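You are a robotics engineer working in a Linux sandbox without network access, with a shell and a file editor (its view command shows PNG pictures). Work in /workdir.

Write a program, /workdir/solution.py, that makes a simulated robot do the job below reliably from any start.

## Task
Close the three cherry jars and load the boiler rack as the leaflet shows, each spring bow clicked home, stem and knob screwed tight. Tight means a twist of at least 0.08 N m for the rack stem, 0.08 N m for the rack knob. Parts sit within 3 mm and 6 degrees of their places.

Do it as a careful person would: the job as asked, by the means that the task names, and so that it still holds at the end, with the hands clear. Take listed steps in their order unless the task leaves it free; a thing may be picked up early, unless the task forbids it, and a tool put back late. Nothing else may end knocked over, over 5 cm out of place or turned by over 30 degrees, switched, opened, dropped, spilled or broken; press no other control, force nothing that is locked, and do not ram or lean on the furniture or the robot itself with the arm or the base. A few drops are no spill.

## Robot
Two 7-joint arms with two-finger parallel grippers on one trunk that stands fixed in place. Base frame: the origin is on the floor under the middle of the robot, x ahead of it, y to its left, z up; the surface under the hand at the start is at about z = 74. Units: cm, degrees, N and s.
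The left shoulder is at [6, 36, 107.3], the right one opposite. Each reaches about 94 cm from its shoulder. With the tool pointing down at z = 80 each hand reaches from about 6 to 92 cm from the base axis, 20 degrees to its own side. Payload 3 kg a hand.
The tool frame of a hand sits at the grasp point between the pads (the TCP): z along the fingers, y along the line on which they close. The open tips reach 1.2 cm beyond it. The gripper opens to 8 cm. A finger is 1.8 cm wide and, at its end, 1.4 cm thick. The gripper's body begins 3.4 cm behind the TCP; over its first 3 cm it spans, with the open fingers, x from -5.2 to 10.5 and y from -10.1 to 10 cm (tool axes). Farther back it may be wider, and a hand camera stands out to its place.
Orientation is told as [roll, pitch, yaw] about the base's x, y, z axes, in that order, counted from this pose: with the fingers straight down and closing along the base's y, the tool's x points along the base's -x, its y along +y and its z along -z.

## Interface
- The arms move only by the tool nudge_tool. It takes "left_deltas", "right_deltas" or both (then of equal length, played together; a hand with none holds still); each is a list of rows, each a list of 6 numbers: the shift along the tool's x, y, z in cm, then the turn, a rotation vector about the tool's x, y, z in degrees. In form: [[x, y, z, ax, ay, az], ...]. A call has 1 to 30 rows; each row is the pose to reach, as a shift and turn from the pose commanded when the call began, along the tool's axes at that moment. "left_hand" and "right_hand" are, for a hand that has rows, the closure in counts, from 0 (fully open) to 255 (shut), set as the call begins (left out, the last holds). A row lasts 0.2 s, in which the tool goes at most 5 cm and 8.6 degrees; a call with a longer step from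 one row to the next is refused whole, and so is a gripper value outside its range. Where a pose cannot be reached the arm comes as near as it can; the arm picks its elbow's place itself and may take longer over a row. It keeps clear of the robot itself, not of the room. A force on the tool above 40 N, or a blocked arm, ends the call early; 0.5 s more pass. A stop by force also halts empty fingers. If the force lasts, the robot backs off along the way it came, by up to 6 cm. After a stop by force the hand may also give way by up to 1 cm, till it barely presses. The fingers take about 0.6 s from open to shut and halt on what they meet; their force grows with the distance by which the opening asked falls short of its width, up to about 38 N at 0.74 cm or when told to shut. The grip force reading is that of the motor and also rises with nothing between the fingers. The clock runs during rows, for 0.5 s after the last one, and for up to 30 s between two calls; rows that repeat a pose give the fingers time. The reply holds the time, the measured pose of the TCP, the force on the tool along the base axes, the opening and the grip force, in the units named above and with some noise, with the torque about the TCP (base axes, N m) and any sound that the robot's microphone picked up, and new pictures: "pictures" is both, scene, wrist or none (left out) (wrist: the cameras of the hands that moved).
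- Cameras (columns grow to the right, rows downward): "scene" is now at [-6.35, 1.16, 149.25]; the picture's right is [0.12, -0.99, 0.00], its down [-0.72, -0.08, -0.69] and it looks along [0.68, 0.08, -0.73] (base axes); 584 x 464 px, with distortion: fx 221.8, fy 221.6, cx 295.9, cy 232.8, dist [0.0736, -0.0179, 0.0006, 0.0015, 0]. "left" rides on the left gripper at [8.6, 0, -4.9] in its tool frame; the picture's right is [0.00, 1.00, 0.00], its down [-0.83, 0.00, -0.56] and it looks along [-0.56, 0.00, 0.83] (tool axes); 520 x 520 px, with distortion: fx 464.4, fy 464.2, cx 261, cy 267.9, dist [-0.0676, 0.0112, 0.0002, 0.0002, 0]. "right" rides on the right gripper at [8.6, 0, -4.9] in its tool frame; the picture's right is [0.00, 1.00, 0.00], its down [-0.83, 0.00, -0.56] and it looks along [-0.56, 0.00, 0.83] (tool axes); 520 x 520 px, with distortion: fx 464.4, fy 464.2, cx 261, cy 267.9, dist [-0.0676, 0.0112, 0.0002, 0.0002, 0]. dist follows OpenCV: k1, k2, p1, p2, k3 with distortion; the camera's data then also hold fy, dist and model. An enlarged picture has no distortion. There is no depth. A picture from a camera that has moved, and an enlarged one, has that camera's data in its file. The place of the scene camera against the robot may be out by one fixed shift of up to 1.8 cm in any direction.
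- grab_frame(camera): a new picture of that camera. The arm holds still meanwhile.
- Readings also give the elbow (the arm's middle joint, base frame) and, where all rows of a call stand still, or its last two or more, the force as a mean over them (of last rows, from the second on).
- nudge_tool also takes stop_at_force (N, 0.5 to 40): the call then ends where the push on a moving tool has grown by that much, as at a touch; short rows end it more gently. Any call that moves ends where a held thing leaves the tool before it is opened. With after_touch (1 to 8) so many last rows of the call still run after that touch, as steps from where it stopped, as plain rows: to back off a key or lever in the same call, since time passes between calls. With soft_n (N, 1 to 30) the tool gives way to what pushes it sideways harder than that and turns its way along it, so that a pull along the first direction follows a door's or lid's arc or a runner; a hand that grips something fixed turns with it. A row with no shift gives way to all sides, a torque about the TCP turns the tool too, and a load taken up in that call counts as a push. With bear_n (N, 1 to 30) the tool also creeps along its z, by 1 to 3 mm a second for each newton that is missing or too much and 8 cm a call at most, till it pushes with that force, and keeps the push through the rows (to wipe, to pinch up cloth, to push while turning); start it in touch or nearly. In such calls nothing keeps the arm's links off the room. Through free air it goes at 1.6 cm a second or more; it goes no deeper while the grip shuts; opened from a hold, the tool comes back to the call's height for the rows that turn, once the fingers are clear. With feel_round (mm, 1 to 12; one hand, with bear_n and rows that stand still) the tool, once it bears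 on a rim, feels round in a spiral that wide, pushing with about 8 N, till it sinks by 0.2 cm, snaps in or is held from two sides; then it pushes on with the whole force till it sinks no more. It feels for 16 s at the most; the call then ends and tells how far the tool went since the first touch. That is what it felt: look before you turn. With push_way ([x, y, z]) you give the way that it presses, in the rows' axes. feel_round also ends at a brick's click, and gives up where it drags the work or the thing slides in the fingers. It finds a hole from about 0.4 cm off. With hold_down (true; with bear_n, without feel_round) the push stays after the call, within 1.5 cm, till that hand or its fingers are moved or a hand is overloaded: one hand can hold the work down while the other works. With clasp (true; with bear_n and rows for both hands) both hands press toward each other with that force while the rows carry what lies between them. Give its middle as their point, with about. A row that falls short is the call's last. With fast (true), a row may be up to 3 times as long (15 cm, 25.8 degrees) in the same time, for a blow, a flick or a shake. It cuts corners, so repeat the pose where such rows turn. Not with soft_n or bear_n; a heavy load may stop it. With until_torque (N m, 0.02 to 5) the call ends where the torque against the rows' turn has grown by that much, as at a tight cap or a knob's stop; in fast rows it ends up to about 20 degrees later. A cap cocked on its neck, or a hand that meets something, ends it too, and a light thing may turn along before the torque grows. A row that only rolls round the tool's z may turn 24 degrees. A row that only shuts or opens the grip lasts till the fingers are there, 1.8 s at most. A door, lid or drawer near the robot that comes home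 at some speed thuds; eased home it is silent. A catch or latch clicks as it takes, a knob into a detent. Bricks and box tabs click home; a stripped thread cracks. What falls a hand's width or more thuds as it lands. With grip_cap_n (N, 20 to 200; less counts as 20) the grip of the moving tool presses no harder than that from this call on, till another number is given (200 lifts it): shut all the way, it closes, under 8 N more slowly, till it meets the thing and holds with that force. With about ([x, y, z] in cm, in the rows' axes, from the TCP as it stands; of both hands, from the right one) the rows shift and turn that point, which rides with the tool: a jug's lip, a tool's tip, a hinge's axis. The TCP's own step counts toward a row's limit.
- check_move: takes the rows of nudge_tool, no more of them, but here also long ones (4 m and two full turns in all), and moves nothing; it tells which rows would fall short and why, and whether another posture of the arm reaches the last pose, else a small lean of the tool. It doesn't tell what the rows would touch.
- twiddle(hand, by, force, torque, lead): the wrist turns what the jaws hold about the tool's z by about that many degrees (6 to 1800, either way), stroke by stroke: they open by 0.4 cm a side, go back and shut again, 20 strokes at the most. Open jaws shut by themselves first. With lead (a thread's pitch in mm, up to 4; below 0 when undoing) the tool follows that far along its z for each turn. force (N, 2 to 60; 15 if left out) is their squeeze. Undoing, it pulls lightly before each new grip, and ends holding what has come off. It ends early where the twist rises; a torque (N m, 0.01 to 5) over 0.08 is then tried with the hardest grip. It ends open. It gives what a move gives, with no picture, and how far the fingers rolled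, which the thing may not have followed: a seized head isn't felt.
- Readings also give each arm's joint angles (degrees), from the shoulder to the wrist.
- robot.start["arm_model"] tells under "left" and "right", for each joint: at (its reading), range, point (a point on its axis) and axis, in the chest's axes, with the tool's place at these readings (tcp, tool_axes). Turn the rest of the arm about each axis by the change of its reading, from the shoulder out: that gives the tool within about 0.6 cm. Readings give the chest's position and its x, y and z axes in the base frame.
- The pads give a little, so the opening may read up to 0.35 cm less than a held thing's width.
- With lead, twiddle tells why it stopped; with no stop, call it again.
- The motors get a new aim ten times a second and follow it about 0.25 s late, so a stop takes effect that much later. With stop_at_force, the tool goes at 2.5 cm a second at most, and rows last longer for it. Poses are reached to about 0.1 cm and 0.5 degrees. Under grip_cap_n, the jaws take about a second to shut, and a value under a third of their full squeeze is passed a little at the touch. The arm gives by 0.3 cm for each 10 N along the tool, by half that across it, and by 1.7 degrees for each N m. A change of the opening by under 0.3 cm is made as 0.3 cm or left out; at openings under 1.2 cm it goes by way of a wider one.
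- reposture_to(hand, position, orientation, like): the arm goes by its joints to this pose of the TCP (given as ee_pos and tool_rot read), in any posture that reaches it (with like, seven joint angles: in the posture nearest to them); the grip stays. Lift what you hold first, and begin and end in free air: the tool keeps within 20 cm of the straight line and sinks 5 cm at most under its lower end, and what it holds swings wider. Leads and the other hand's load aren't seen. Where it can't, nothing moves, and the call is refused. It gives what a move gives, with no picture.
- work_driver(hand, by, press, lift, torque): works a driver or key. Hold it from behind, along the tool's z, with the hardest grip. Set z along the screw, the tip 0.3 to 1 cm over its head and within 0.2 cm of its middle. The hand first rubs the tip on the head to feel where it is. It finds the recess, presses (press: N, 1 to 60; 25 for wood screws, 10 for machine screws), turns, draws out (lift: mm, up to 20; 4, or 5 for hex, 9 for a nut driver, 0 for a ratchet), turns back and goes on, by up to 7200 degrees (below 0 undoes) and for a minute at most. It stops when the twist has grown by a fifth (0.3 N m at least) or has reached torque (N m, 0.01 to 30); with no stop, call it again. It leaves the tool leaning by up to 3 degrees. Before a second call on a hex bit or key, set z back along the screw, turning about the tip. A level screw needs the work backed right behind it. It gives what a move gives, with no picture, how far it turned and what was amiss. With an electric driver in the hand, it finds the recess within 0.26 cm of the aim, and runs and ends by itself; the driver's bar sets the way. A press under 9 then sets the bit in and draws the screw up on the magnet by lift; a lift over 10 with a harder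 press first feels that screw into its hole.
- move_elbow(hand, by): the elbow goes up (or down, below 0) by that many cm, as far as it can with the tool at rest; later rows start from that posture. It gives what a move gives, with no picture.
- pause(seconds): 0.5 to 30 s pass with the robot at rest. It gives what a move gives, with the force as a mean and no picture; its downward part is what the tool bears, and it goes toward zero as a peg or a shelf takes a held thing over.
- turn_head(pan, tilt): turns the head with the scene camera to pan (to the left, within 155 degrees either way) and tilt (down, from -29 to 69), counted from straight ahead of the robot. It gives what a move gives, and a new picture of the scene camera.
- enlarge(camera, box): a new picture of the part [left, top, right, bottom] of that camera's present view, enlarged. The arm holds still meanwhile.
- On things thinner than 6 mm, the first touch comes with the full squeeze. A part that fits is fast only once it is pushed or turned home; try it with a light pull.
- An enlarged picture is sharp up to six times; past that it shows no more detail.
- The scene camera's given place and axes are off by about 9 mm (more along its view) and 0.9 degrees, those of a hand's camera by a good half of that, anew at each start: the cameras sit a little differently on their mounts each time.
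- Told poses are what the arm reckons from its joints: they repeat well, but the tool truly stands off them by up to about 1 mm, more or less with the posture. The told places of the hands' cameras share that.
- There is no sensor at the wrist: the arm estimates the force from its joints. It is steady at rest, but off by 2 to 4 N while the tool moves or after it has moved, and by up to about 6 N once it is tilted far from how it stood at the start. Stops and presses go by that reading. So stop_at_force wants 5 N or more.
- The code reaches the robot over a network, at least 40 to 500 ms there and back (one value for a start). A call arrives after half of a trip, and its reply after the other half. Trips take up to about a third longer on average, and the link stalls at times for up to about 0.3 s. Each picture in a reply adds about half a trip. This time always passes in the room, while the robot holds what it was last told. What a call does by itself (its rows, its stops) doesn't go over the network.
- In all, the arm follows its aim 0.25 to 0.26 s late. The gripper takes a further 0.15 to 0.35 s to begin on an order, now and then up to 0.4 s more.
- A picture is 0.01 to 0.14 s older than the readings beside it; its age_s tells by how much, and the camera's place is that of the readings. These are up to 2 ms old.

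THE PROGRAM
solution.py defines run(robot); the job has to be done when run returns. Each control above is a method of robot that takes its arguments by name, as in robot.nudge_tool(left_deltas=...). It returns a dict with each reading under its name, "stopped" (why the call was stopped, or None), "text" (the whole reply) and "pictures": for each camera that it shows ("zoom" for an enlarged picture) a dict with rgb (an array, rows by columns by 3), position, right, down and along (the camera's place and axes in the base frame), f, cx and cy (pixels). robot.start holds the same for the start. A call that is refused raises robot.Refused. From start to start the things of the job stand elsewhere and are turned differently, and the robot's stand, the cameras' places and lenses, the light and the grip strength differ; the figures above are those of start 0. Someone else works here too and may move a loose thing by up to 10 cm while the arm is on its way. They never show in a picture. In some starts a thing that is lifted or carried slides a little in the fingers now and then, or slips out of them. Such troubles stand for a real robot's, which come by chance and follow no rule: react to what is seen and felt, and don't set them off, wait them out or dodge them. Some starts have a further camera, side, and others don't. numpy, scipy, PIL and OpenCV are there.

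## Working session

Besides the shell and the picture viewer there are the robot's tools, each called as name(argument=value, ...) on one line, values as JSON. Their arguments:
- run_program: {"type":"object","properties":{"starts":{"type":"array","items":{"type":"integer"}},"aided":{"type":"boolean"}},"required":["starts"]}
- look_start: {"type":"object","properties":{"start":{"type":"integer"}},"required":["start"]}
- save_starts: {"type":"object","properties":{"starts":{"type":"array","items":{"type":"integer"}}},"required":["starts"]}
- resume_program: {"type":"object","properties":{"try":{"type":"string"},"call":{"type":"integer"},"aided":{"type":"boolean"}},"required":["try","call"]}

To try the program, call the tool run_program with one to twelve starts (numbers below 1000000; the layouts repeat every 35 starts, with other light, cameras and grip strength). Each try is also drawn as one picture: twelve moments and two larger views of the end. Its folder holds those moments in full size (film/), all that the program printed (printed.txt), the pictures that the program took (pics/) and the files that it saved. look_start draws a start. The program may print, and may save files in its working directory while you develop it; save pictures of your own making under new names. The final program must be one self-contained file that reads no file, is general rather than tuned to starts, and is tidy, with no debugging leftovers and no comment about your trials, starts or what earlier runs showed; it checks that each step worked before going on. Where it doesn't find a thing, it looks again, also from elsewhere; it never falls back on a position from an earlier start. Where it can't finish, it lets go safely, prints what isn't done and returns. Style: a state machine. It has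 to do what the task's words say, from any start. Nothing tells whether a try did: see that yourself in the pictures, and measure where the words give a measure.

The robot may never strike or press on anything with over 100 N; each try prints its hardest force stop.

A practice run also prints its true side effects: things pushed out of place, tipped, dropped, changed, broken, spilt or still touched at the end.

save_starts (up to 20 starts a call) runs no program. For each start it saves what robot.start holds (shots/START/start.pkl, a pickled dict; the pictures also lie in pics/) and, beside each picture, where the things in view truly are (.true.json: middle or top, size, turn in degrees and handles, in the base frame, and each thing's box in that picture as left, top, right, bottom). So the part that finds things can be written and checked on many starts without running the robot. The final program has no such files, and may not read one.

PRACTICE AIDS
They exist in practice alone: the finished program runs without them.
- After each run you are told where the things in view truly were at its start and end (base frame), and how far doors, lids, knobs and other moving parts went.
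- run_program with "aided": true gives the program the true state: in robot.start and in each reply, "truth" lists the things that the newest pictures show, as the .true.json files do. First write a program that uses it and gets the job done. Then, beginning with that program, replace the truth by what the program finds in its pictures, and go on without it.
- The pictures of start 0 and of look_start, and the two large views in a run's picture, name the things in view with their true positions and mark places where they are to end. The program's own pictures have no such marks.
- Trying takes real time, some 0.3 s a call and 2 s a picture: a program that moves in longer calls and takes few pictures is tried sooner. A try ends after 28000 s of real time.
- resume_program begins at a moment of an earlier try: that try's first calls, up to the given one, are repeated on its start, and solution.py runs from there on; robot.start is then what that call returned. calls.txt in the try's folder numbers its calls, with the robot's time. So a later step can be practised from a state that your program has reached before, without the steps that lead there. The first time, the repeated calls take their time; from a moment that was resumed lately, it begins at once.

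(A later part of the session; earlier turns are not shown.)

```bash
cd /workdir; cat dev/src/p3* dev/src/p4*
```

```text
# ------------------------------------------------------------------------------------------------
# Arms
# ------------------------------------------------------------------------------------------------

FLANGE, WRIST_OFFSET, UPPER_ARM, FOREARM, FOREARM_KINK = 21.07, 8.8, 32.7, 39.3, 12.1
NEAREST, FARTHEST = 26.0, 71.3  # from the shoulder to the wrist
ROLL_SPAN = 152.0               # of the last joint, either way from its middle
PARK_JOINTS = [-30, -27, -24, 133, -11, 73, 10]
Posture = namedtuple("Posture", "span roll bend wrist forearm elbow")


class Arm:
    """One arm: where it is, what it can reach, and its moves."""

    def __init__(self, robot, name):
        self.robot, self.name = robot, name
        self.side = 1 if name == "left" else -1
        model = robot.start["arm_model"][name]
        self.shoulder = np.add(robot.start["chest position"], model["point"][0])
        self.mid_roll = self.side * np.mean(model["range"][6])
        self.park = move(*self.shoulder) @ move(az=58 * self.side) @ move(42, 0, 7) @ DOWN
        self.bias = np.eye(4)  # from the tool's told pose to the one that its camera's implies
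        self.read(robot.start)
        self.aim = self.pose
        picture = robot.start["pictures"][name]
        self.mount = inv(self.pose) @ camera_pose(picture)
        self.frame = [0, 0, *picture["rgb"].shape[1::-1]]
        self.camera_error = np.eye(4)
        self.emptied = False  # whether something has slipped out since the jaws were last set

    def read(self, reply):
        self.reply = reply
        turn = Rotation.from_euler("xyz", reply[self.name + "_tool_rot"], degrees=True)
        self.pose = (move(*reply[self.name + "_ee_pos"], *turn.as_rotvec(degrees=True))
                     @ DOWN @ self.bias)
        self.width = reply[self.name + "_width"]
        self.joints = np.array(reply[self.name + "_joint angles"])
        self.roll = self.side * self.joints[6]

    def look(self):
        picture = self.robot.enlarge(camera=self.name, box=self.frame)["pictures"]["zoom"]
        change = inv(self.pose) @ camera_pose(picture) @ inv(self.mount)
        self.pose, self.aim, self.bias = (pose @ change for pose in (self.pose, self.aim, self.bias))
        view = View.of(picture, self.camera_error)
        view.screens = self.fingers()
        return view

    def fingers(self):
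        return [(FINGER, self.pose @ move(az=turn) @ move(y=self.width / 2)) for turn in (0, 180)]

    def parked(self):
        return norm(origin(self.pose - self.park)) < 3

    # What the arm can reach

    def posture(self, tools):
        """The arm's posture, elbow up, at these tool poses."""
        along = tools[..., :3, 2]
        flange = origin(tools) - FLANGE * along
        reach = flange - self.shoulder
        depth = dot(reach, along)
        span = np.hypot(depth, norm(reach - depth[..., None] * along, axis=-1) - WRIST_OFFSET)
        cosine = (FOREARM ** 2 + span ** 2 - UPPER_ARM ** 2) / (2 * FOREARM * span)
        dip, forearm = np.arccos(np.clip(cosine, -1, 1))[..., None], reach
        for _ in range(4):
            outward = unit(forearm - dot(forearm, along)[..., None] * along)
            wrist = flange - WRIST_OFFSET * outward
            line = unit(wrist - self.shoulder)
            from_elbow, forearm = (np.cos(angle) * line - np.sin(angle) * unit(UP - line[..., 2:] * line)
                                   for angle in (dip, dip + np.radians(FOREARM_KINK)))
        roll = np.degrees(np.arctan2(-dot(outward, tools[..., :3, 1]),
                                     -dot(outward, tools[..., :3, 0])))
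        bend = np.degrees(np.arccos(dot(forearm, along)))
        return Posture(span, wrap(roll - self.mid_roll), bend, wrist, forearm,
                       wrist - FOREARM * from_elbow)

    def strain(self, tools):
        """How near the arm is to a limit at these poses: 0 is at ease, inf is out of reach."""
        posture = self.posture(tools)
        slack = np.stack([(FARTHEST - posture.span) / 3, (posture.span - NEAREST) / 6,
                          (ROLL_SPAN - np.abs(posture.roll)) / 20, (posture.bend - 20) / 18,
                          (norm(posture.wrist - self.shoulder * [1, -1, 1], axis=-1) - 30) / 6])
        costs = (np.clip(1 - slack, 0, 1) ** 2).sum(0) + (posture.span - 50).clip(0) / 40
        return np.where(slack.min(0) < 0, np.inf, costs)

    # Paths

    def polar(self, tool, roll):
        """A pose as radius, bearing and height about the shoulder, lean (2) and twist."""
        x, y, z = origin(tool) - self.shoulder
        bearing = np.degrees(np.arctan2(y, x))
        local = move(az=-bearing) @ tool
        swing = unit(np.cross(-UP, local[:3, 2])) * np.degrees(np.arccos(-local[2, 2].clip(-1, 1)))
        twist = heading(move(0, 0, 0, *-swing) @ local @ DOWN)
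        return np.array([np.hypot(x, y), bearing, z, *swing[:2], roll + wrap(twist - roll)])

    def from_polar(self, values):
        radius, bearing, z, lean_x, lean_y, twist = values.T
        return (move(*self.shoulder, az=bearing) @ move(radius, 0, z, lean_x, lean_y)
                @ move(az=twist) @ DOWN)

    def route(self, goal, height):
        """Three runs of poses: up to a height, round the shoulder, and down to the goal."""
        first = self.polar(self.aim, self.roll)
        last = self.polar(goal, self.mid_roll + self.posture(goal).roll)
        corners = np.array([first, first, last, last])
        corners[1:3, 2] = np.maximum(corners[1:3, 2], height - self.shoulder[2])
        counts = norm(np.diff(corners, axis=0) * [1, 1.2, 1, .5, .5, .5], axis=1).astype(int) + 1
        values = np.vstack([np.linspace(a, b, count + 1)[1:]
                            for a, b, count in zip(corners, corners[1:], counts)])
        for _ in range(3):
            span = self.posture(self.from_polar(values[:-1])).span
            values[:-1, 0] -= span - np.clip(span, NEAREST - 1, FARTHEST + 0.2)
        return np.split(self.from_polar(values), np.cumsum(counts)[:2])

    def lifted(self, rise):
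        """The pose that much higher up, or as far up as the arm reaches."""
        poses = move(z=np.linspace(0, min(rise, max(self.park[2, 3] - self.aim[2, 3], 0)), 8)) @ self.aim
        return poses[np.argmax(np.append(self.posture(poses[1:]).span, np.inf) > FARTHEST)]

    def line(self, goal):
        """Poses along the straight line to the goal."""
        whole = steps_of(inv(self.aim) @ goal)
        count = int(norm(whole * [5, 5, 5, 1, 1, 1])) + 1
        return self.aim @ motion(np.linspace(0, 1, count + 1)[1:, None] * whole)

    # Moves

    def send(self, poses, **options):
        """One call through these poses. Returns whether it ended at a touch that was asked for."""
        rows = steps_of(self.bias @ inv(self.aim) @ poses @ inv(self.bias)).tolist()
        self.read(self.robot.nudge_tool(**{self.name + "_deltas": rows}, **options))
        stopped = self.reply["stopped"] or ""
        short = any("out of reach" in key for key in self.reply)
        self.emptied |= "left the tool" in stopped
        if stopped or short or "bear_n" in options:
            self.aim = self.pose
        else:
            # Rows count from the commanded pose, which the readings give only roughly.
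            slack = np.repeat([0.08, 0.3], 3)
            off = 0.7 * steps_of(inv(self.pose) @ poses[-1])
            self.aim = self.pose @ motion(off.clip(-slack, slack))
        if short:
            raise Snag(f"the {self.name} arm fell short")
        if stopped and "as was asked" not in stopped:
            raise Snag(stopped)
        return bool(stopped)

    def follow(self, path, pace=4.3, **options):
        """Go along a path at up to `pace` cm a row, starting and ending gently."""
        steps = steps_of(inv(np.concatenate([[self.aim], path[:-1]])) @ path)
        costs = np.maximum(norm(steps[:, :3], axis=1) / pace, norm(steps[:, 3:], axis=1) / 6.8)
        total, picks, spent = costs.sum(), [], 0.0
        for index, (done, cost) in enumerate(zip(np.cumsum(costs), costs)):
            allowed = min(1.0, 0.45 + 0.5 * min(done, total - done))
            if spent and spent + cost > allowed:
                picks.append(index - 1)
                spent = 0.0
            spent += cost
        rows = path[picks + [-1, -1]]
        while len(rows):
            turned = norm(steps_of(inv(self.aim) @ rows[:30])[:, 3:], axis=1)
            count = int(np.argmax(np.append(turned, np.inf) > 110))
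            if self.send(rows[:count], **options):
                return True
            rows = rows[count:]
        return False

    def slide(self, goal, **options):
        return self.follow(self.line(goal), **options)

    def grip(self, opening):
        counts = int(np.clip(round(255 * (1 - opening / 8)), 0, 255))
        self.emptied = False
        self.send(np.array([self.aim] * 3), **{self.name + "_hand": counts})

    def raise_elbow(self):
        """Bring the arm back to the posture that `posture` reckons with."""
        sag = self.posture(self.pose).elbow[2] - self.reply[self.name + "_elbow"][2]
        if sag > 3:
            self.read(self.robot.move_elbow(hand=self.name, by=float(sag)))
            self.aim = self.pose

    def unwind(self):
        """Go to the parking place by the joints, from high up, which undoes a twisted posture."""
        turn = Rotation.from_matrix((self.park @ DOWN)[:3, :3]).as_euler("xyz", degrees=True)
        self.read(self.robot.reposture_to(hand=self.name, position=origin(self.park).tolist(),
                                          orientation=turn.tolist(), like=PARK_JOINTS))
        self.aim = self.pose

    def twiddle(self, **options):
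        self.read(self.robot.twiddle(hand=self.name, **options))
        self.aim = self.pose
        return self.reply["stopped"] or ""


# ------------------------------------------------------------------------------------------------
# What stands where, and the room that it leaves for the hands
# ------------------------------------------------------------------------------------------------

Sought = namedtuple("Sought", "count support colour rests")
ON_TABLE = move(z=TABLE_Z)
# What to look for and in which order, how clear a find has to be, and how each thing rests.
SOUGHT = {
    LEAFLET: Sought(1, 0.33, 0.5, [ON_TABLE]),
    BOWL: Sought(1, 0.36, 0.5, [ON_TABLE]),
    RACK: Sought(1, 0.42, 0.7, [ON_TABLE]),
    THERMOMETER: Sought(1, 0.45, 0.15, [ON_TABLE @ PEGS[1]]),
    KNOB: Sought(1, 0.62, 0.4, [ON_TABLE @ PEGS[1]]),
    HOLDER: Sought(1, 0.3, 0, []),
    STEM: Sought(1, 0.35, 0, []),
    JAR: Sought(3, 0.42, 0.2, [ON_TABLE]),
    RING: Sought(3, 0.5, 0.55, [ON_TABLE @ RING_STANDS[1]]),
    TRAY: Sought(1, 0.3, 0, []),
    LID: Sought(3, 0.5, 0.45, [ON_TABLE @ LID_STANDS[1]]),
    STAND: Sought(1, 0.45, 0.45, [ON_TABLE]),
    BOW: Sought(3, 0.48, 0.3, [ON_TABLE @ move(z=0.6, ax=90)]),
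}
NEAR = [0.15, 0.15, 0.1, 1.5, 1.5, 1.5]


class Thing:
    """A shape at a pose that is known to within `doubt`; it moves along with its carrier."""

    def __init__(self, shape, pose, doubt):
        self.shape, self.doubt = shape, doubt
        self.reviewed = self.done = False
        self.carrier, self.local = None, pose

    @property
    def pose(self):
        return self.carrier.pose @ self.local if self.carrier else self.local

    @pose.setter
    def pose(self, pose):
        self.local = inv(self.carrier.pose) @ pose if self.carrier else pose

    def attach(self, carrier):
        pose, self.carrier = self.pose, carrier
        self.pose = pose

    def in_hand(self):
        return isinstance(self.carrier, Arm)

    def middle(self):
        return place(self.pose, (self.shape.low + self.shape.high) / 2)[0]

    def points(self):
        return place(self.pose, self.shape.skin)


def box_gaps(points, low, high):
    """How far points lie outside a box; below 0 inside it."""
    beyond = np.maximum(low - points, points - high)
    return norm(beyond.clip(0), axis=-1) + np.minimum(beyond.max(-1), 0)


def hand_gaps(points, opening):
    """How far points, in the tool's frame, lie outside the hand and its wrist."""
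    mirrored = np.column_stack([points[:, 0], np.abs(points[:, 1]), points[:, 2]])
    boxes = [box_gaps(mirrored, *box) for box in (*FINGER_BOXES + [0, opening / 2, 0], *HAND_BOXES)]
    wrist = np.hypot((norm(points[:, :2], axis=1) - WRIST_RADIUS).clip(0),
                     (points[:, 2] - WRIST_START).clip(0))
    return np.min([*boxes, wrist], axis=0)


def crowding(gaps):
    """The cost of coming this close to something. The hand is rounder than its boxes."""
    costs = (1.2 / np.maximum(gaps, 0.15) - 0.48).clip(0) + 40 * (0.15 - gaps).clip(0)
    return np.where(gaps < -0.5, np.inf, costs)


class World:
    def __init__(self, things=()):
        self.things = list(things)

    def all(self, shape):
        return [thing for thing in self.things if thing.shape is shape]

    def missing(self, shape):
        return SOUGHT[shape].count - len(self.all(shape))

    def screens(self, behind=None):
        return [(thing.shape, thing.pose) for thing in self.things if thing is not behind]

    def held_by(self, arm):
        return next((thing for thing in self.things if thing.carrier is arm), None)

    # Finding things

    def hints(self, shape):
        """Where a shape may be, going by the things that belong with it."""
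        loose = {kind: [thing.pose for thing in self.all(kind) if not thing.carrier]
                 for kind in SOUGHT}
        if shape is HOLDER:
            ways = [(knob, origin(other - knob)) for knob in loose[KNOB]
                    for other in loose[THERMOMETER] if apart(knob, other) < 9]
            return [move(*origin(knob), az=np.degrees(np.arctan2(way[1], way[0]))) @ inv(PEGS[1])
                    for knob, way in ways]
        if shape is TRAY and len(loose[RING]) == 3:
            return [min(loose[RING], key=lambda ring: apart(ring, np.mean(loose[RING], axis=0)))
                    @ inv(RING_STANDS[1])]
        fixture, places = {STEM: (HOLDER, PEGS[:1]), KNOB: (HOLDER, PEGS[1:2]),
                           THERMOMETER: (HOLDER, PEGS[2:]), RING: (TRAY, RING_STANDS),
                           LID: (TRAY, LID_STANDS), BOW: (STAND, SADDLES)}.get(shape, (RACK, []))
        return [pose @ local for pose in loose[fixture] for local in places]

    def overlaps(self, shape, pose):
        """Whether a shape would take up the room of a thing that is known already."""
        others = [thing.points() for thing in self.things if thing.shape not in (TRAY, HOLDER)]
        if not others or shape in (TRAY, HOLDER):
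            return False
        gaps = cKDTree(np.vstack(others)).query(place(pose, shape.skin), distance_upper_bound=1)[0]
        return np.mean(gaps < 0.6) > 0.2

    def discover(self, view, low, high, doubt):
        """Add the missing things that a view shows between two corners."""
        for shape, sought in SOUGHT.items():
            if not self.missing(shape):
                continue
            fits = [fit(view, shape, hint, [2, 2, 0, 0, 0, 12], self.screens())
                    for hint in self.hints(shape)]
            if shape is BOW:  # its colours are those of a bow on the bare table
                fits = [found._replace(colour=1) for found in fits]
            for rest in sought.rests:
                fits += find(view, shape, rest, low, high, self.screens(), self.missing(shape) + 3)
            for found in sorted(fits, key=lambda found: -found.support * found.colour ** 0.5):
                if (self.missing(shape) and found.support > sought.support and found.share > 0.4
                        and found.colour >= sought.colour and not self.overlaps(shape, found.pose)):
                    self.things.append(Thing(shape, found.pose, doubt))

    def share(self, view, thing):
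        """How much of a thing a view should show."""
        return sight(view, thing.shape, thing.pose, self.screens(thing)).share

    def measure(self, view, thing, spans, pivot=None):
        """Move a thing to where a view shows it, and say whether it does.

        A thing that is known well stays about where it is, unless it clearly fits better elsewhere.
        """
        screens = self.screens(thing)
        found = fit(view, thing.shape, thing.pose, spans, screens, pivot)
        if thing.doubt < 0.2:
            near = fit(view, thing.shape, thing.pose, np.minimum(spans, NEAR), screens, pivot)
            found = near if near.support > 0.85 * found.support else found
        bare_rim = thing.shape is RING and found.colour < 0.1  # a jar's has the edges of a ring
        if bare_rim or found.support < 0.75 * SOUGHT[thing.shape].support or found.share < 0.05:
            return False
        thing.pose = found.pose
        return True

    def refresh(self, view):
        """Measure the things in doubt that are well in view."""
        for thing in self.things:
            share = 0.25 if thing.shape is LEAFLET else 0.6
            if (thing.doubt > 0.2 and sight(view, thing.shape, thing.pose).share > share
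                    and self.share(view, thing) > 0.2
                    and self.measure(view, thing, [thing.doubt + 1] * 2 + [0, 0, 0, 10])):
                thing.doubt = 0.1
                thing.done = thing.done and norm(origin(thing.local)[:2]) < 0.4

    def unsettle(self, point):
        """Put in doubt the things near a point that lie loose."""
        for thing in self.things:
            above = [other for other in self.things if other.done and other.carrier is thing.carrier
                     and other.pose[2, 3] > thing.pose[2, 3]]
            loose = not thing.done or (thing.shape in (RING, LID) and not above)
            if loose and not thing.in_hand() and norm((thing.middle() - point)[:2]) < 20:
                thing.doubt, thing.reviewed = max(thing.doubt, 0.5), False

    # Keeping clear of them

    def gaps(self, arm, tools, opening, part=None, at=None):
        """How near the arm comes to anything at each tool pose.

        The hand works on `part`, at the pose `at`; what lies right below that is not in the way.
        """
        others = [thing for thing in self.things if thing is not part and thing.carrier is not arm]
        points = np.vstack([thing.points() for thing in others] + [[0, 0, -99]])
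        doubts = np.hstack([np.full(len(thing.shape.skin), thing.doubt) for thing in others] + [0])
        if part and at[2, 3] > TABLE_Z + 1 and lean(at) < 8:
            beside = norm(points[:, :2] - origin(at)[:2], axis=1) > min(part.shape.radius, 2.9) + 0.15
            beside |= points[:, 2] > place(at, part.shape.skin)[:, 2].max()
            points, doubts = points[beside], doubts[beside]
        load = None if part else self.held_by(arm)
        corners = np.vstack([grid(*box.T) for box in HAND_BOXES])
        tips = grid([-0.9, 0.9], [-opening / 2 - 1.4, opening / 2 + 1.4], [1.2])
        posture, gaps = arm.posture(tools), []
        for tool, wrist, forearm in zip(tools, posture.wrist, posture.forearm):
            body, tip = (place(tool, each)[:, 2].min() for each in (corners, tips))
            floor = min(body, tip, *(place(tool @ load.local, load.shape.hull)[:, 2] if load else ()))
            near = (points[:, 2] + doubts > floor - 3) & (norm(points - origin(tool), axis=1) < 40)
            local = place(inv(tool), points[near])
            each = [hand_gaps(local, opening)]
            each += [norm(points[near] - wrist + back * forearm, axis=1) - 8 for back in (0, 12)]
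            if load:
                each.append(box_gaps(place(inv(load.local), local), load.shape.low, load.shape.high))
            gaps.append(min((np.min(each, axis=0) - doubts[near]).min(initial=9), body - TABLE_Z,
                            9 if tip > TABLE_Z - 0.3 else -1))
        return np.array(gaps)

    def effort(self, arm, tools, opening, part=None, at=None):
        """The cost of holding the tool at each pose: inf where it is out of reach or of room."""
        flat = tools.reshape(-1, 4, 4)
        costs = np.maximum(arm.strain(flat), arm.strain(move(z=5) @ flat))
        costs[flat[:, 2, 2] > -0.4] = np.inf
        fine = np.isfinite(costs)
        costs[fine] += crowding(self.gaps(arm, flat[fine], opening, part, at))
        return costs.reshape(tools.shape[:-2])

    def hidden(self, points, eyes, behind=None):
        """The share of the points that is hidden from each eye."""
        starts, ends = np.tile(points, (len(eyes), 1)), np.repeat(eyes, len(points), axis=0)
        hidden = np.zeros(len(starts), bool)
        for shape, pose in self.screens(behind):
            hidden |= shape.hides(place(inv(pose), starts), place(inv(pose), ends))
        return hidden.reshape(-1, len(points)).mean(1)
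```

```bash
cd /workdir; cat dev/src/p5*
```

```text
# ------------------------------------------------------------------------------------------------
# How each part is held, and where it goes
# ------------------------------------------------------------------------------------------------

class Grip:
    """A family of grasps: tool poses in a part's frame, by spin and by tilt about the jaws' line.

    `at` is the point between the pads (or several), its z toward the hand; the tips go `depth`
    past it. A tilt below 0 leans the hand toward its camera. With `skews` the hand also comes in
    askew (`entries`), and the part turns square to the pads (`poses`) as they close.
    """

    def __init__(self, at, depth, spins, tilts, widths, opening, release, skews=np.eye(4)):
        self.widths, self.opening, self.release = widths, opening, release
        tilts = np.array(tilts, float)
        past = (depth - 0.9 * np.abs(np.sin(np.radians(tilts)))) / np.cos(np.radians(tilts))
        spun = (at.reshape(-1, 1, 4, 4) @ move(az=spins)).reshape(-1, 1, 1, 4, 4)
        skews = skews.reshape(-1, 1, 4, 4)
        self.entries, self.poses = (
            (spun @ turns @ DOWN @ move(ay=tilts) @ move(z=past - 1.2)).reshape(-1, len(tilts), 4, 4)
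            for turns in (skews, np.broadcast_to(np.eye(4), skews.shape)))
        askew = norm(steps_of(inv(self.poses) @ self.entries)[..., 3:], axis=-1)
        self.costs = np.abs(tilts) / 15 + 0.5 * (tilts != 0) + askew / 8


ANY_SPIN = np.arange(0, 360, 15)
ROD_TILTS = [0, -30, 30, -45, 45]  # a rod slips into the pads' groove from lesser tilts
GRIPS = {
    JAR: Grip(move(z=5.7), 1.2, ANY_SPIN, [0, -12, 12, -24, 24], (5.0, 5.9), 7.8, 7.0),
    RING: Grip(move(4.12, 0, 0.12), 0.7, [0, 180], [0, -10, 10, -20, 20], (0.7, 1.3), 3.0, 2.2),
    LID: Grip(move(z=0.7), 0.5, ANY_SPIN, [0, -10, 10, -20, 20], (5.4, 5.9), 7.4, 7.0),
    BOW: Grip(move(z=0.1), 0.9, [90, -90], [0, -8, -16, -24], (6.4, 7.0), 8.0, 7.8),
    STEM: Grip(move(z=11.7), 1.2, ANY_SPIN, ROD_TILTS, (1.2, 1.7), 4.0, 3.0),
    KNOB: Grip(move(z=3.0), 1.2, ANY_SPIN, [0, -15, 15], (3.5, 4.1), 6.0, 5.5),
    THERMOMETER: Grip(move(z=15.0), 1.2, ANY_SPIN, ROD_TILTS, (1.0, 1.6), 4.0, 3.0),
}


def sideways(z, camera):
    """Points on a part's axis to take it by from its y; the camera points up (1) or down the axis."""
    return move(z=z, ax=-90) @ move(az=np.multiply(camera, 90))


def lying(z, depth, widths, opening):
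    """All sorts of grasps of a round part that lies on its side."""
    return Grip(sideways(z, 1), depth, [0, 180], [0, -30, 30], widths, opening, opening,
                skews=move(az=[0, -20, 20, -40, 40]))


# A ring that lies on something flat is taken with the very tips.
LOW_TAB = Grip(move(4.12, 0, 0.12), 0.3, [0, 180], [0], (0.7, 1.3), 3.0, 2.2)
# A part that lies on its side or upside down is taken so and given to the other hand.
TO_HAND_OVER = {
    JAR: Grip(sideways(2.6, -1), 1.2, [0], [0, -12], (4.8, 5.6), 7.8, 7.0),
    LID: Grip(move(z=0.5, ax=180), 0.5, ANY_SPIN, [0, -10, 10, -20, 20], (5.4, 5.9), 7.4, 7.4),
    BOW: Grip(sideways(-2.2, -1), 0.38, [0], [0, -12], (6.4, 7.0), 8.0, 8.0),
    STEM: Grip(sideways([6, 4, 8, 3], [-1, -1, -1, 1]), 0.6, [0], [0], (1.2, 1.7), 3.6, 3.6),
    KNOB: Grip(np.concatenate([sideways([0.45], -1), move(z=0.5, az=ANY_SPIN) @ move(ax=180)]),
               0.7, [0], [0], (1.7, 2.2), 4.0, 4.0),
    THERMOMETER: Grip(sideways([8, 5.5, 11, 5.5], [-1, -1, -1, 1]), 0.5, [0], [0], (0.9, 1.5),
                      3.6, 3.6),
}
# Where none of that can be done, a part is first laid down elsewhere: a bow pinched by its
# strip, a ring by its wall.
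PINCH = Grip(move([0, 0.85, -0.85, 3.29, -3.29], 0.6, [0, 0.17, 0.17, -1.15, -1.15], ax=-90)
             @ move(az=[0, -22, 22, -87, 87]), 0.7, [0, 180], np.arange(-18, 43, 6), (-1, 0.6),
             1.5, 1.5, skews=move(0, 0, 0, *grid([0, -7, 7], [0], [0, -9, 9]).T))
WALL = Grip(move(az=np.arange(45, 316, 15)) @ move(2.5, 0, 0.12), 0.3, [90, -90],
            [0, -15, 15, -30, 30], (0.2, 0.9), 1.8, 1.8)
TO_LAY_DOWN = {
    JAR: [GRIPS[JAR], lying([3.5, 1.5, 5.5], 1.2, (4.8, 7.2), 8.0)],
    RING: [WALL],
    LID: [GRIPS[LID], TO_HAND_OVER[LID]],
    BOW: [PINCH],
    STEM: [lying([7, 5, 9, 3, 11, 12.5], 0.6, (1.2, 1.7), 4.2)],
    KNOB: [GRIPS[KNOB], lying([2.65], 1.2, (3.5, 4.1), 7.0)],
    THERMOMETER: [lying([8, 5, 11, 2.5, 13.5, 1, 15.5], 0.5, (0.9, 1.6), 4.2)],
}

# In the leaflet's order: what each part goes on and where, how far above that place it first
# meets it, the push (N) that puts it home, and the depth that is then left to screw.
Step = namedtuple("Step", "base places entry push thread", defaults=[0])
STEPS = {
    JAR: Step(RACK, COLLARS, 1.6, 8),
    RING: Step(JAR, [move(z=7.4)], 0.8, 0),
    LID: Step(JAR, [move(z=7.65)], 0.6, 7),
    BOW: Step(JAR, [move(z=8.93, az=90)], 3.0, 26),
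    STEM: Step(RACK, [move(z=1.8)], 1.4, 6, 0.5),
    KNOB: Step(STEM, [move(z=13)], 1.2, 6, 0.8),
    THERMOMETER: Step(RACK, [SOCKET], 3.5, 7),
}
SET_DOWN = Step(None, [], 0, 6)
DETOUR_COST = 4


class Plan(namedtuple("Plan", "cost part arm grip index seat then", defaults=[None])):
    """An arm takes a part with one grasp of a grip, to a seat or `then` to the other hand."""

    @property
    def grasp(self):
        return self.grip.poses[self.index]

    @property
    def entry(self):
        return self.part.pose @ self.grip.entries[self.index]

    @property
    def way(self):
        """The steepest way up from the entry that keeps the part between the jaws."""
        across = self.entry[:3, 1]
        return unit(UP - across * across[2])

    def holds(self):
        return self.grip.widths[0] < self.arm.width < self.grip.widths[1] and not self.arm.emptied

    def engaged(self):
        """Whether a part that screws or clicks on sits on its seat, and so must not be lifted."""
        if self.part.shape not in (BOW, STEM, KNOB) or self.then or not self.seat.base:
            return False
        off = inv(self.seat.pose) @ self.part.pose
        askew = self.part.shape is BOW and abs(off[1, 0]) > 0.17
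        return norm(off[:2, 3]) < 0.5 and off[2, 3] < 1.1 and off[2, 2] > 0.995 and not askew


class Seat:
    """A place for a part: on a base, or (with no base) a spare spot on the table."""

    def __init__(self, base, local):
        self.base, self.local = base, local

    @property
    def pose(self):
        return self.base.pose @ self.local if self.base else self.local


def cheapest(plans):
    return min(plans, key=lambda plan: plan.cost)


class Planner:
    def __init__(self, world, arms):
        self.world, self.arms, self.table = world, arms, None
        self.failed = []  # tool poses at which a grasp came to nothing

    def other(self, arm):
        return self.arms[1 - self.arms.index(arm)]

    def open_seats(self, shape):
        step, done = STEPS[shape], [part for part in self.world.all(shape) if part.done]
        seats = [Seat(base, local) for base in self.world.all(step.base) for local in step.places]
        return [seat for seat in seats if all(apart(seat.pose, part.pose) > 2 for part in done)]

    def viewpoint(self, arms, target, distance, tilt=15, roll=None):
        """The arm and the tool pose from which best to look at a point."""
        turns, best = grid(ANY_SPIN, [-20, -10, 0, 15, 30]), (np.inf, None, None)
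        for arm in arms:
            tools = move(az=turns[:, 0]) @ DOWN @ move(ay=turns[:, 1])
            tools = move(*(target - place(tools @ arm.mount, [0, 0, distance])[:, 0]).T) @ tools
            wanted = arm.roll - arm.mid_roll if roll is None else roll
            costs = (np.abs(turns[:, 1] - tilt) / 15 + arm.parked() + arm.strain(tools)
                     + np.abs(arm.posture(tools).roll - wanted) / (150 if roll is None else 25))
            for index in np.argsort(costs):
                if costs[index] >= best[0]:
                    break
                tool = tools[index:index + 1]
                cost = (costs[index] + crowding(self.world.gaps(arm, tool, 8) - 1.5)[0]
                        + 3 * self.world.hidden(target + [[0, 0, 3]], origin(tool @ arm.mount))[0])
                best = min(best, (cost, arm, tool[0]), key=lambda entry: entry[0])
        return best[1:]

    def path(self, arm, goal):
        """The lowest way to a goal that keeps clear of everything."""
        for height in np.append(np.arange(min(arm.aim[2, 3], goal[2, 3]), 112, 3), 112):
            up, across, down = arm.route(goal, height)
            if self.world.gaps(arm, across[::-2], arm.width).min() > 2:
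                break
        return np.concatenate([up, across, down])

    def put_costs(self, arm, part, grip, tools, seat):
        costs = self.world.effort(arm, tools, grip.release, part, seat.pose)
        if seat.base and part.shape in (JAR, STEM, THERMOMETER):
            fine = np.isfinite(costs)
            mouth = place(seat.pose, circles((0.6, STEPS[part.shape].entry + 0.6)))
            costs[fine] += 4 * self.world.hidden(mouth, origin(tools[fine] @ arm.mount), part)
        return costs

    def best_pick(self, arm, part, grip, later=0):
        """The least cost of picking a part, with the later costs of each grasp, and that grasp."""
        tools, costs = (part.pose @ grip.entries).reshape(-1, 4, 4), (grip.costs + later).ravel()
        costs = costs + sum(15 * (norm(tools - tool, axis=(1, 2)) < 0.8) for tool in self.failed)
        least, best = costs + arm.strain(tools), (np.inf, 0)
        for some in np.array_split(least.argsort(), len(tools) // 20 + 1):
            if least[some[0]] < best[0]:
                efforts = self.world.effort(arm, tools[some], grip.opening, part, part.pose)
                best = min(best, *zip(costs[some] + efforts, some))
        return best[0], np.unravel_index(best[1], grip.costs.shape)

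    def straight(self, arm, part, seat, grip, put_costs):
        """The plan that takes a part to a seat in an arm's grip, from the other hand if need be."""
        cost, index = self.best_pick(arm, part, grip, put_costs)
        plan = Plan(cost + 0.7 * arm.parked(), part, arm, grip, index, seat)
        if part.pose[2, 2] > 0.7 or part.shape is RING:
            return plan
        costs, giving = (put_costs + grip.costs)[0], TO_HAND_OVER[part.shape]
        taking = Plan(costs.min(), part, arm, grip, (0, costs.argmin()), seat)
        cost, index = self.best_pick(self.other(arm), part, giving, taking.cost)
        return cheapest([Plan(cost, part, self.other(arm), giving, index, None, taking), plan])

    def direct(self, parts, seats):
        """The best plan for each of some like parts (rows) and each seat (columns)."""
        shape, columns = parts[0].shape, []
        for seat in seats:
            ways = []
            for arm, grip in product(self.arms, [GRIPS[shape], LOW_TAB][:1 + (shape is RING)]):
                costs = self.put_costs(arm, parts[0], grip, seat.pose @ grip.poses, seat)
                # A ring held the other way round is hard to see; other parts can be put at any spin.
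                costs = costs + [[0], [3]] if shape is RING else costs.min(0, keepdims=True)
                ways.append((arm, grip, costs + 5 * (grip is LOW_TAB)))
            columns.append([cheapest(self.straight(arm, part, seat, grip, costs)
                                     for arm, grip, costs in ways) for part in parts])
        return list(zip(*columns))

    def ahead(self):
        """A planner for the table as it will be once the jars stand in the rack."""
        jars = [Thing(JAR, pose, 0.1) for pose in self.world.all(RACK)[0].pose @ COLLARS]
        lids = [Thing(LID, jar.pose @ STEPS[LID].places[0], 0.1) for jar in jars]
        others = [thing for thing in self.world.things if thing.shape not in (JAR, RING, LID)]
        return Planner(World(jars + lids + others), self.arms)

    def spare_poses(self, part, grasp):
        """Poses in which a hand, from above, may rest a part on the roomiest bare places."""
        spots = move(*grid(np.arange(36, 69, 4), np.arange(-44, 45, 4)).T, TABLE_Z)
        bare = colour_match(self.table, {"wood": circles((1, 0), (3, 0), (6, 0))}, spots) > 0.7
        points = np.vstack([thing.points()[:, :2] for thing in self.world.things if thing is not part])
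        room = cKDTree(points).query(origin(spots)[:, :2])[0]
        merit, poses = np.minimum(room, 13) - 0.08 * np.abs(spots[:, 1, 3]) - 20 * ~bare, []
        rest = levelled(part.shape, DOWN @ inv(grasp))
        body = place(rest, part.shape.skin)
        rest = move(*-body.mean(0)[:2], -body[:, 2].min()) @ rest
        for _ in range(4):
            poses += list(spots[merit.argmax()] @ move(az=np.arange(0, 360, 45)) @ rest)
            merit[apart(spots, spots[merit.argmax()]) < 14] -= 10
        return np.array(poses)

    def detours(self, part, seat, later):
        """Plans that lay a part down where it is easier to take, going by the planner `later`."""
        for grip in TO_LAY_DOWN[part.shape]:
            picks = [self.best_pick(arm, part, grip) for arm in self.arms]
            if np.isinf(min(picks)[0]):
                continue
            spares = self.spare_poses(part, grip.poses[0, 0])
            ghosts = [Thing(part.shape, pose, 0.1) for pose in spares]
            costs = DETOUR_COST + np.array([plan.cost for plan, in later.direct(ghosts, [seat])])
            for arm, (cost, index) in zip(self.arms, picks):
                tools = move(z=0.3) @ spares @ grip.poses[index]
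                totals = cost + costs + self.world.effort(arm, tools, grip.release, part, spares[0])
                yield Plan(totals.min(), part, arm, grip, index, Seat(None, spares[totals.argmin()]))

    def aside(self, plan):
        """The plan changed so that its part, which is in hand, goes down on the table."""
        spares = self.spare_poses(plan.part, plan.grasp)
        tools = move(z=0.6) @ spares @ plan.grasp
        costs = self.world.effort(plan.arm, tools, plan.grip.release, plan.part, spares[0])
        return plan._replace(seat=Seat(None, spares[costs.argmin()]), then=None)

    def share_out(self, parts):
        """A plan for each of some like parts, each to a seat of its own."""
        seats = self.open_seats(parts[0].shape)
        table = self.direct(parts, seats)
        costs = [[min(plan.cost, 1000) - 20 * (apart(plan.part.pose, seat.pose) < 2)
                  for plan, seat in zip(row, seats)] for row in table]
        return [table[row][column] for row, column in zip(*linear_sum_assignment(costs))]

    def eased(self, plan, later):
        """The plan, or a detour for its part where that comes cheaper."""
        if plan.cost < 2 * DETOUR_COST:
            return plan
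        return cheapest([plan, *self.detours(plan.part, (plan.then or plan).seat, later)])

    def plan(self, parts):
        """The next move for some like parts. Bows leave their corners before jars hem them in."""
        if parts[0].shape is JAR and not self.world.missing(BOW):
            later = self.ahead()
            for plan in later.share_out(self.world.all(BOW)):
                eased = self.eased(plan, later)
                if eased is not plan:
                    return eased
        plans = self.share_out(parts)
        if cheapest(plans).cost > 2 * DETOUR_COST:
            plans = [self.eased(plan, self) for plan in plans]
        return cheapest(plans)

    def best_spin(self, plan):
        """The seat of a held part, spun as far as its symmetry allows to suit the arm."""
        part, seat = plan.part, plan.seat
        if not seat.base:
            return seat
        spins = move(az=np.arange(0, 360, part.shape.period or 7.5))
        costs = self.put_costs(plan.arm, part, plan.grip, seat.pose @ spins @ inv(part.local), seat)
        if np.isinf(costs.min()):
            raise Snag(f"there is no room to put the {part.shape.name} in place")
        return Seat(seat.base, seat.local @ spins[costs.argmin()])

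    def meeting(self, plan):
        """The pose in free air at which a part changes hands, and the plan from there on."""
        giver, taking, options = plan.arm, plan.then, []
        hand = np.vstack([HAND.skin, *(place(inv(giver.pose) @ pose, FINGER.skin)
                                       for _, pose in giver.fingers())])
        places = move(*grid([40, 44, 48, 52], [-6, 0, 6], [97, 102, 107]).T)[:, None]
        for spin in range(len(taking.grip.poses)):
            then = taking._replace(index=(spin, taking.index[1]))
            room = hand_gaps(place(inv(then.grasp) @ plan.grasp, hand), then.grip.opening).min()
            if room > 0.1:
                # Each hand comes from its own side, and as far as may be from above.
                across = giver.side * unit((then.grasp - plan.grasp)[:3, 2])
                level = move(0, 0, 0, *unit(np.cross(across, [0, 1, 0]) + [1e-6, 0, 0])
                             * np.degrees(np.arccos(across[1].clip(-1, 1))))
                poses = (places @ move(ay=ANY_SPIN) @ level).reshape(-1, 4, 4)
                costs = crowding(room) + norm(origin(poses) - [46, 0, 97], axis=1) / 15
                costs += apart(poses, self.world.all(RACK)[0].pose) < 12
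                for each in (plan, then):
                    costs += each.arm.strain(poses @ each.grasp) + 4 * (poses @ each.grasp)[:, 2, 2]
                options += [(costs[index], poses[index], then) for index in costs.argsort()[:36]]
        options = [(cost + sum(crowding(self.world.gaps(each.arm, (pose @ each.grasp)[None], 8))[0]
                               for each in (plan, then)), pose, then)
                   for cost, pose, then in sorted(options, key=lambda option: option[0])[:60]]
        if not options or np.isinf(min(option[0] for option in options)):
            raise Snag(f"the hands can't meet to pass the {plan.part.shape.name}")
        return min(options, key=lambda option: option[0])[1:]
```

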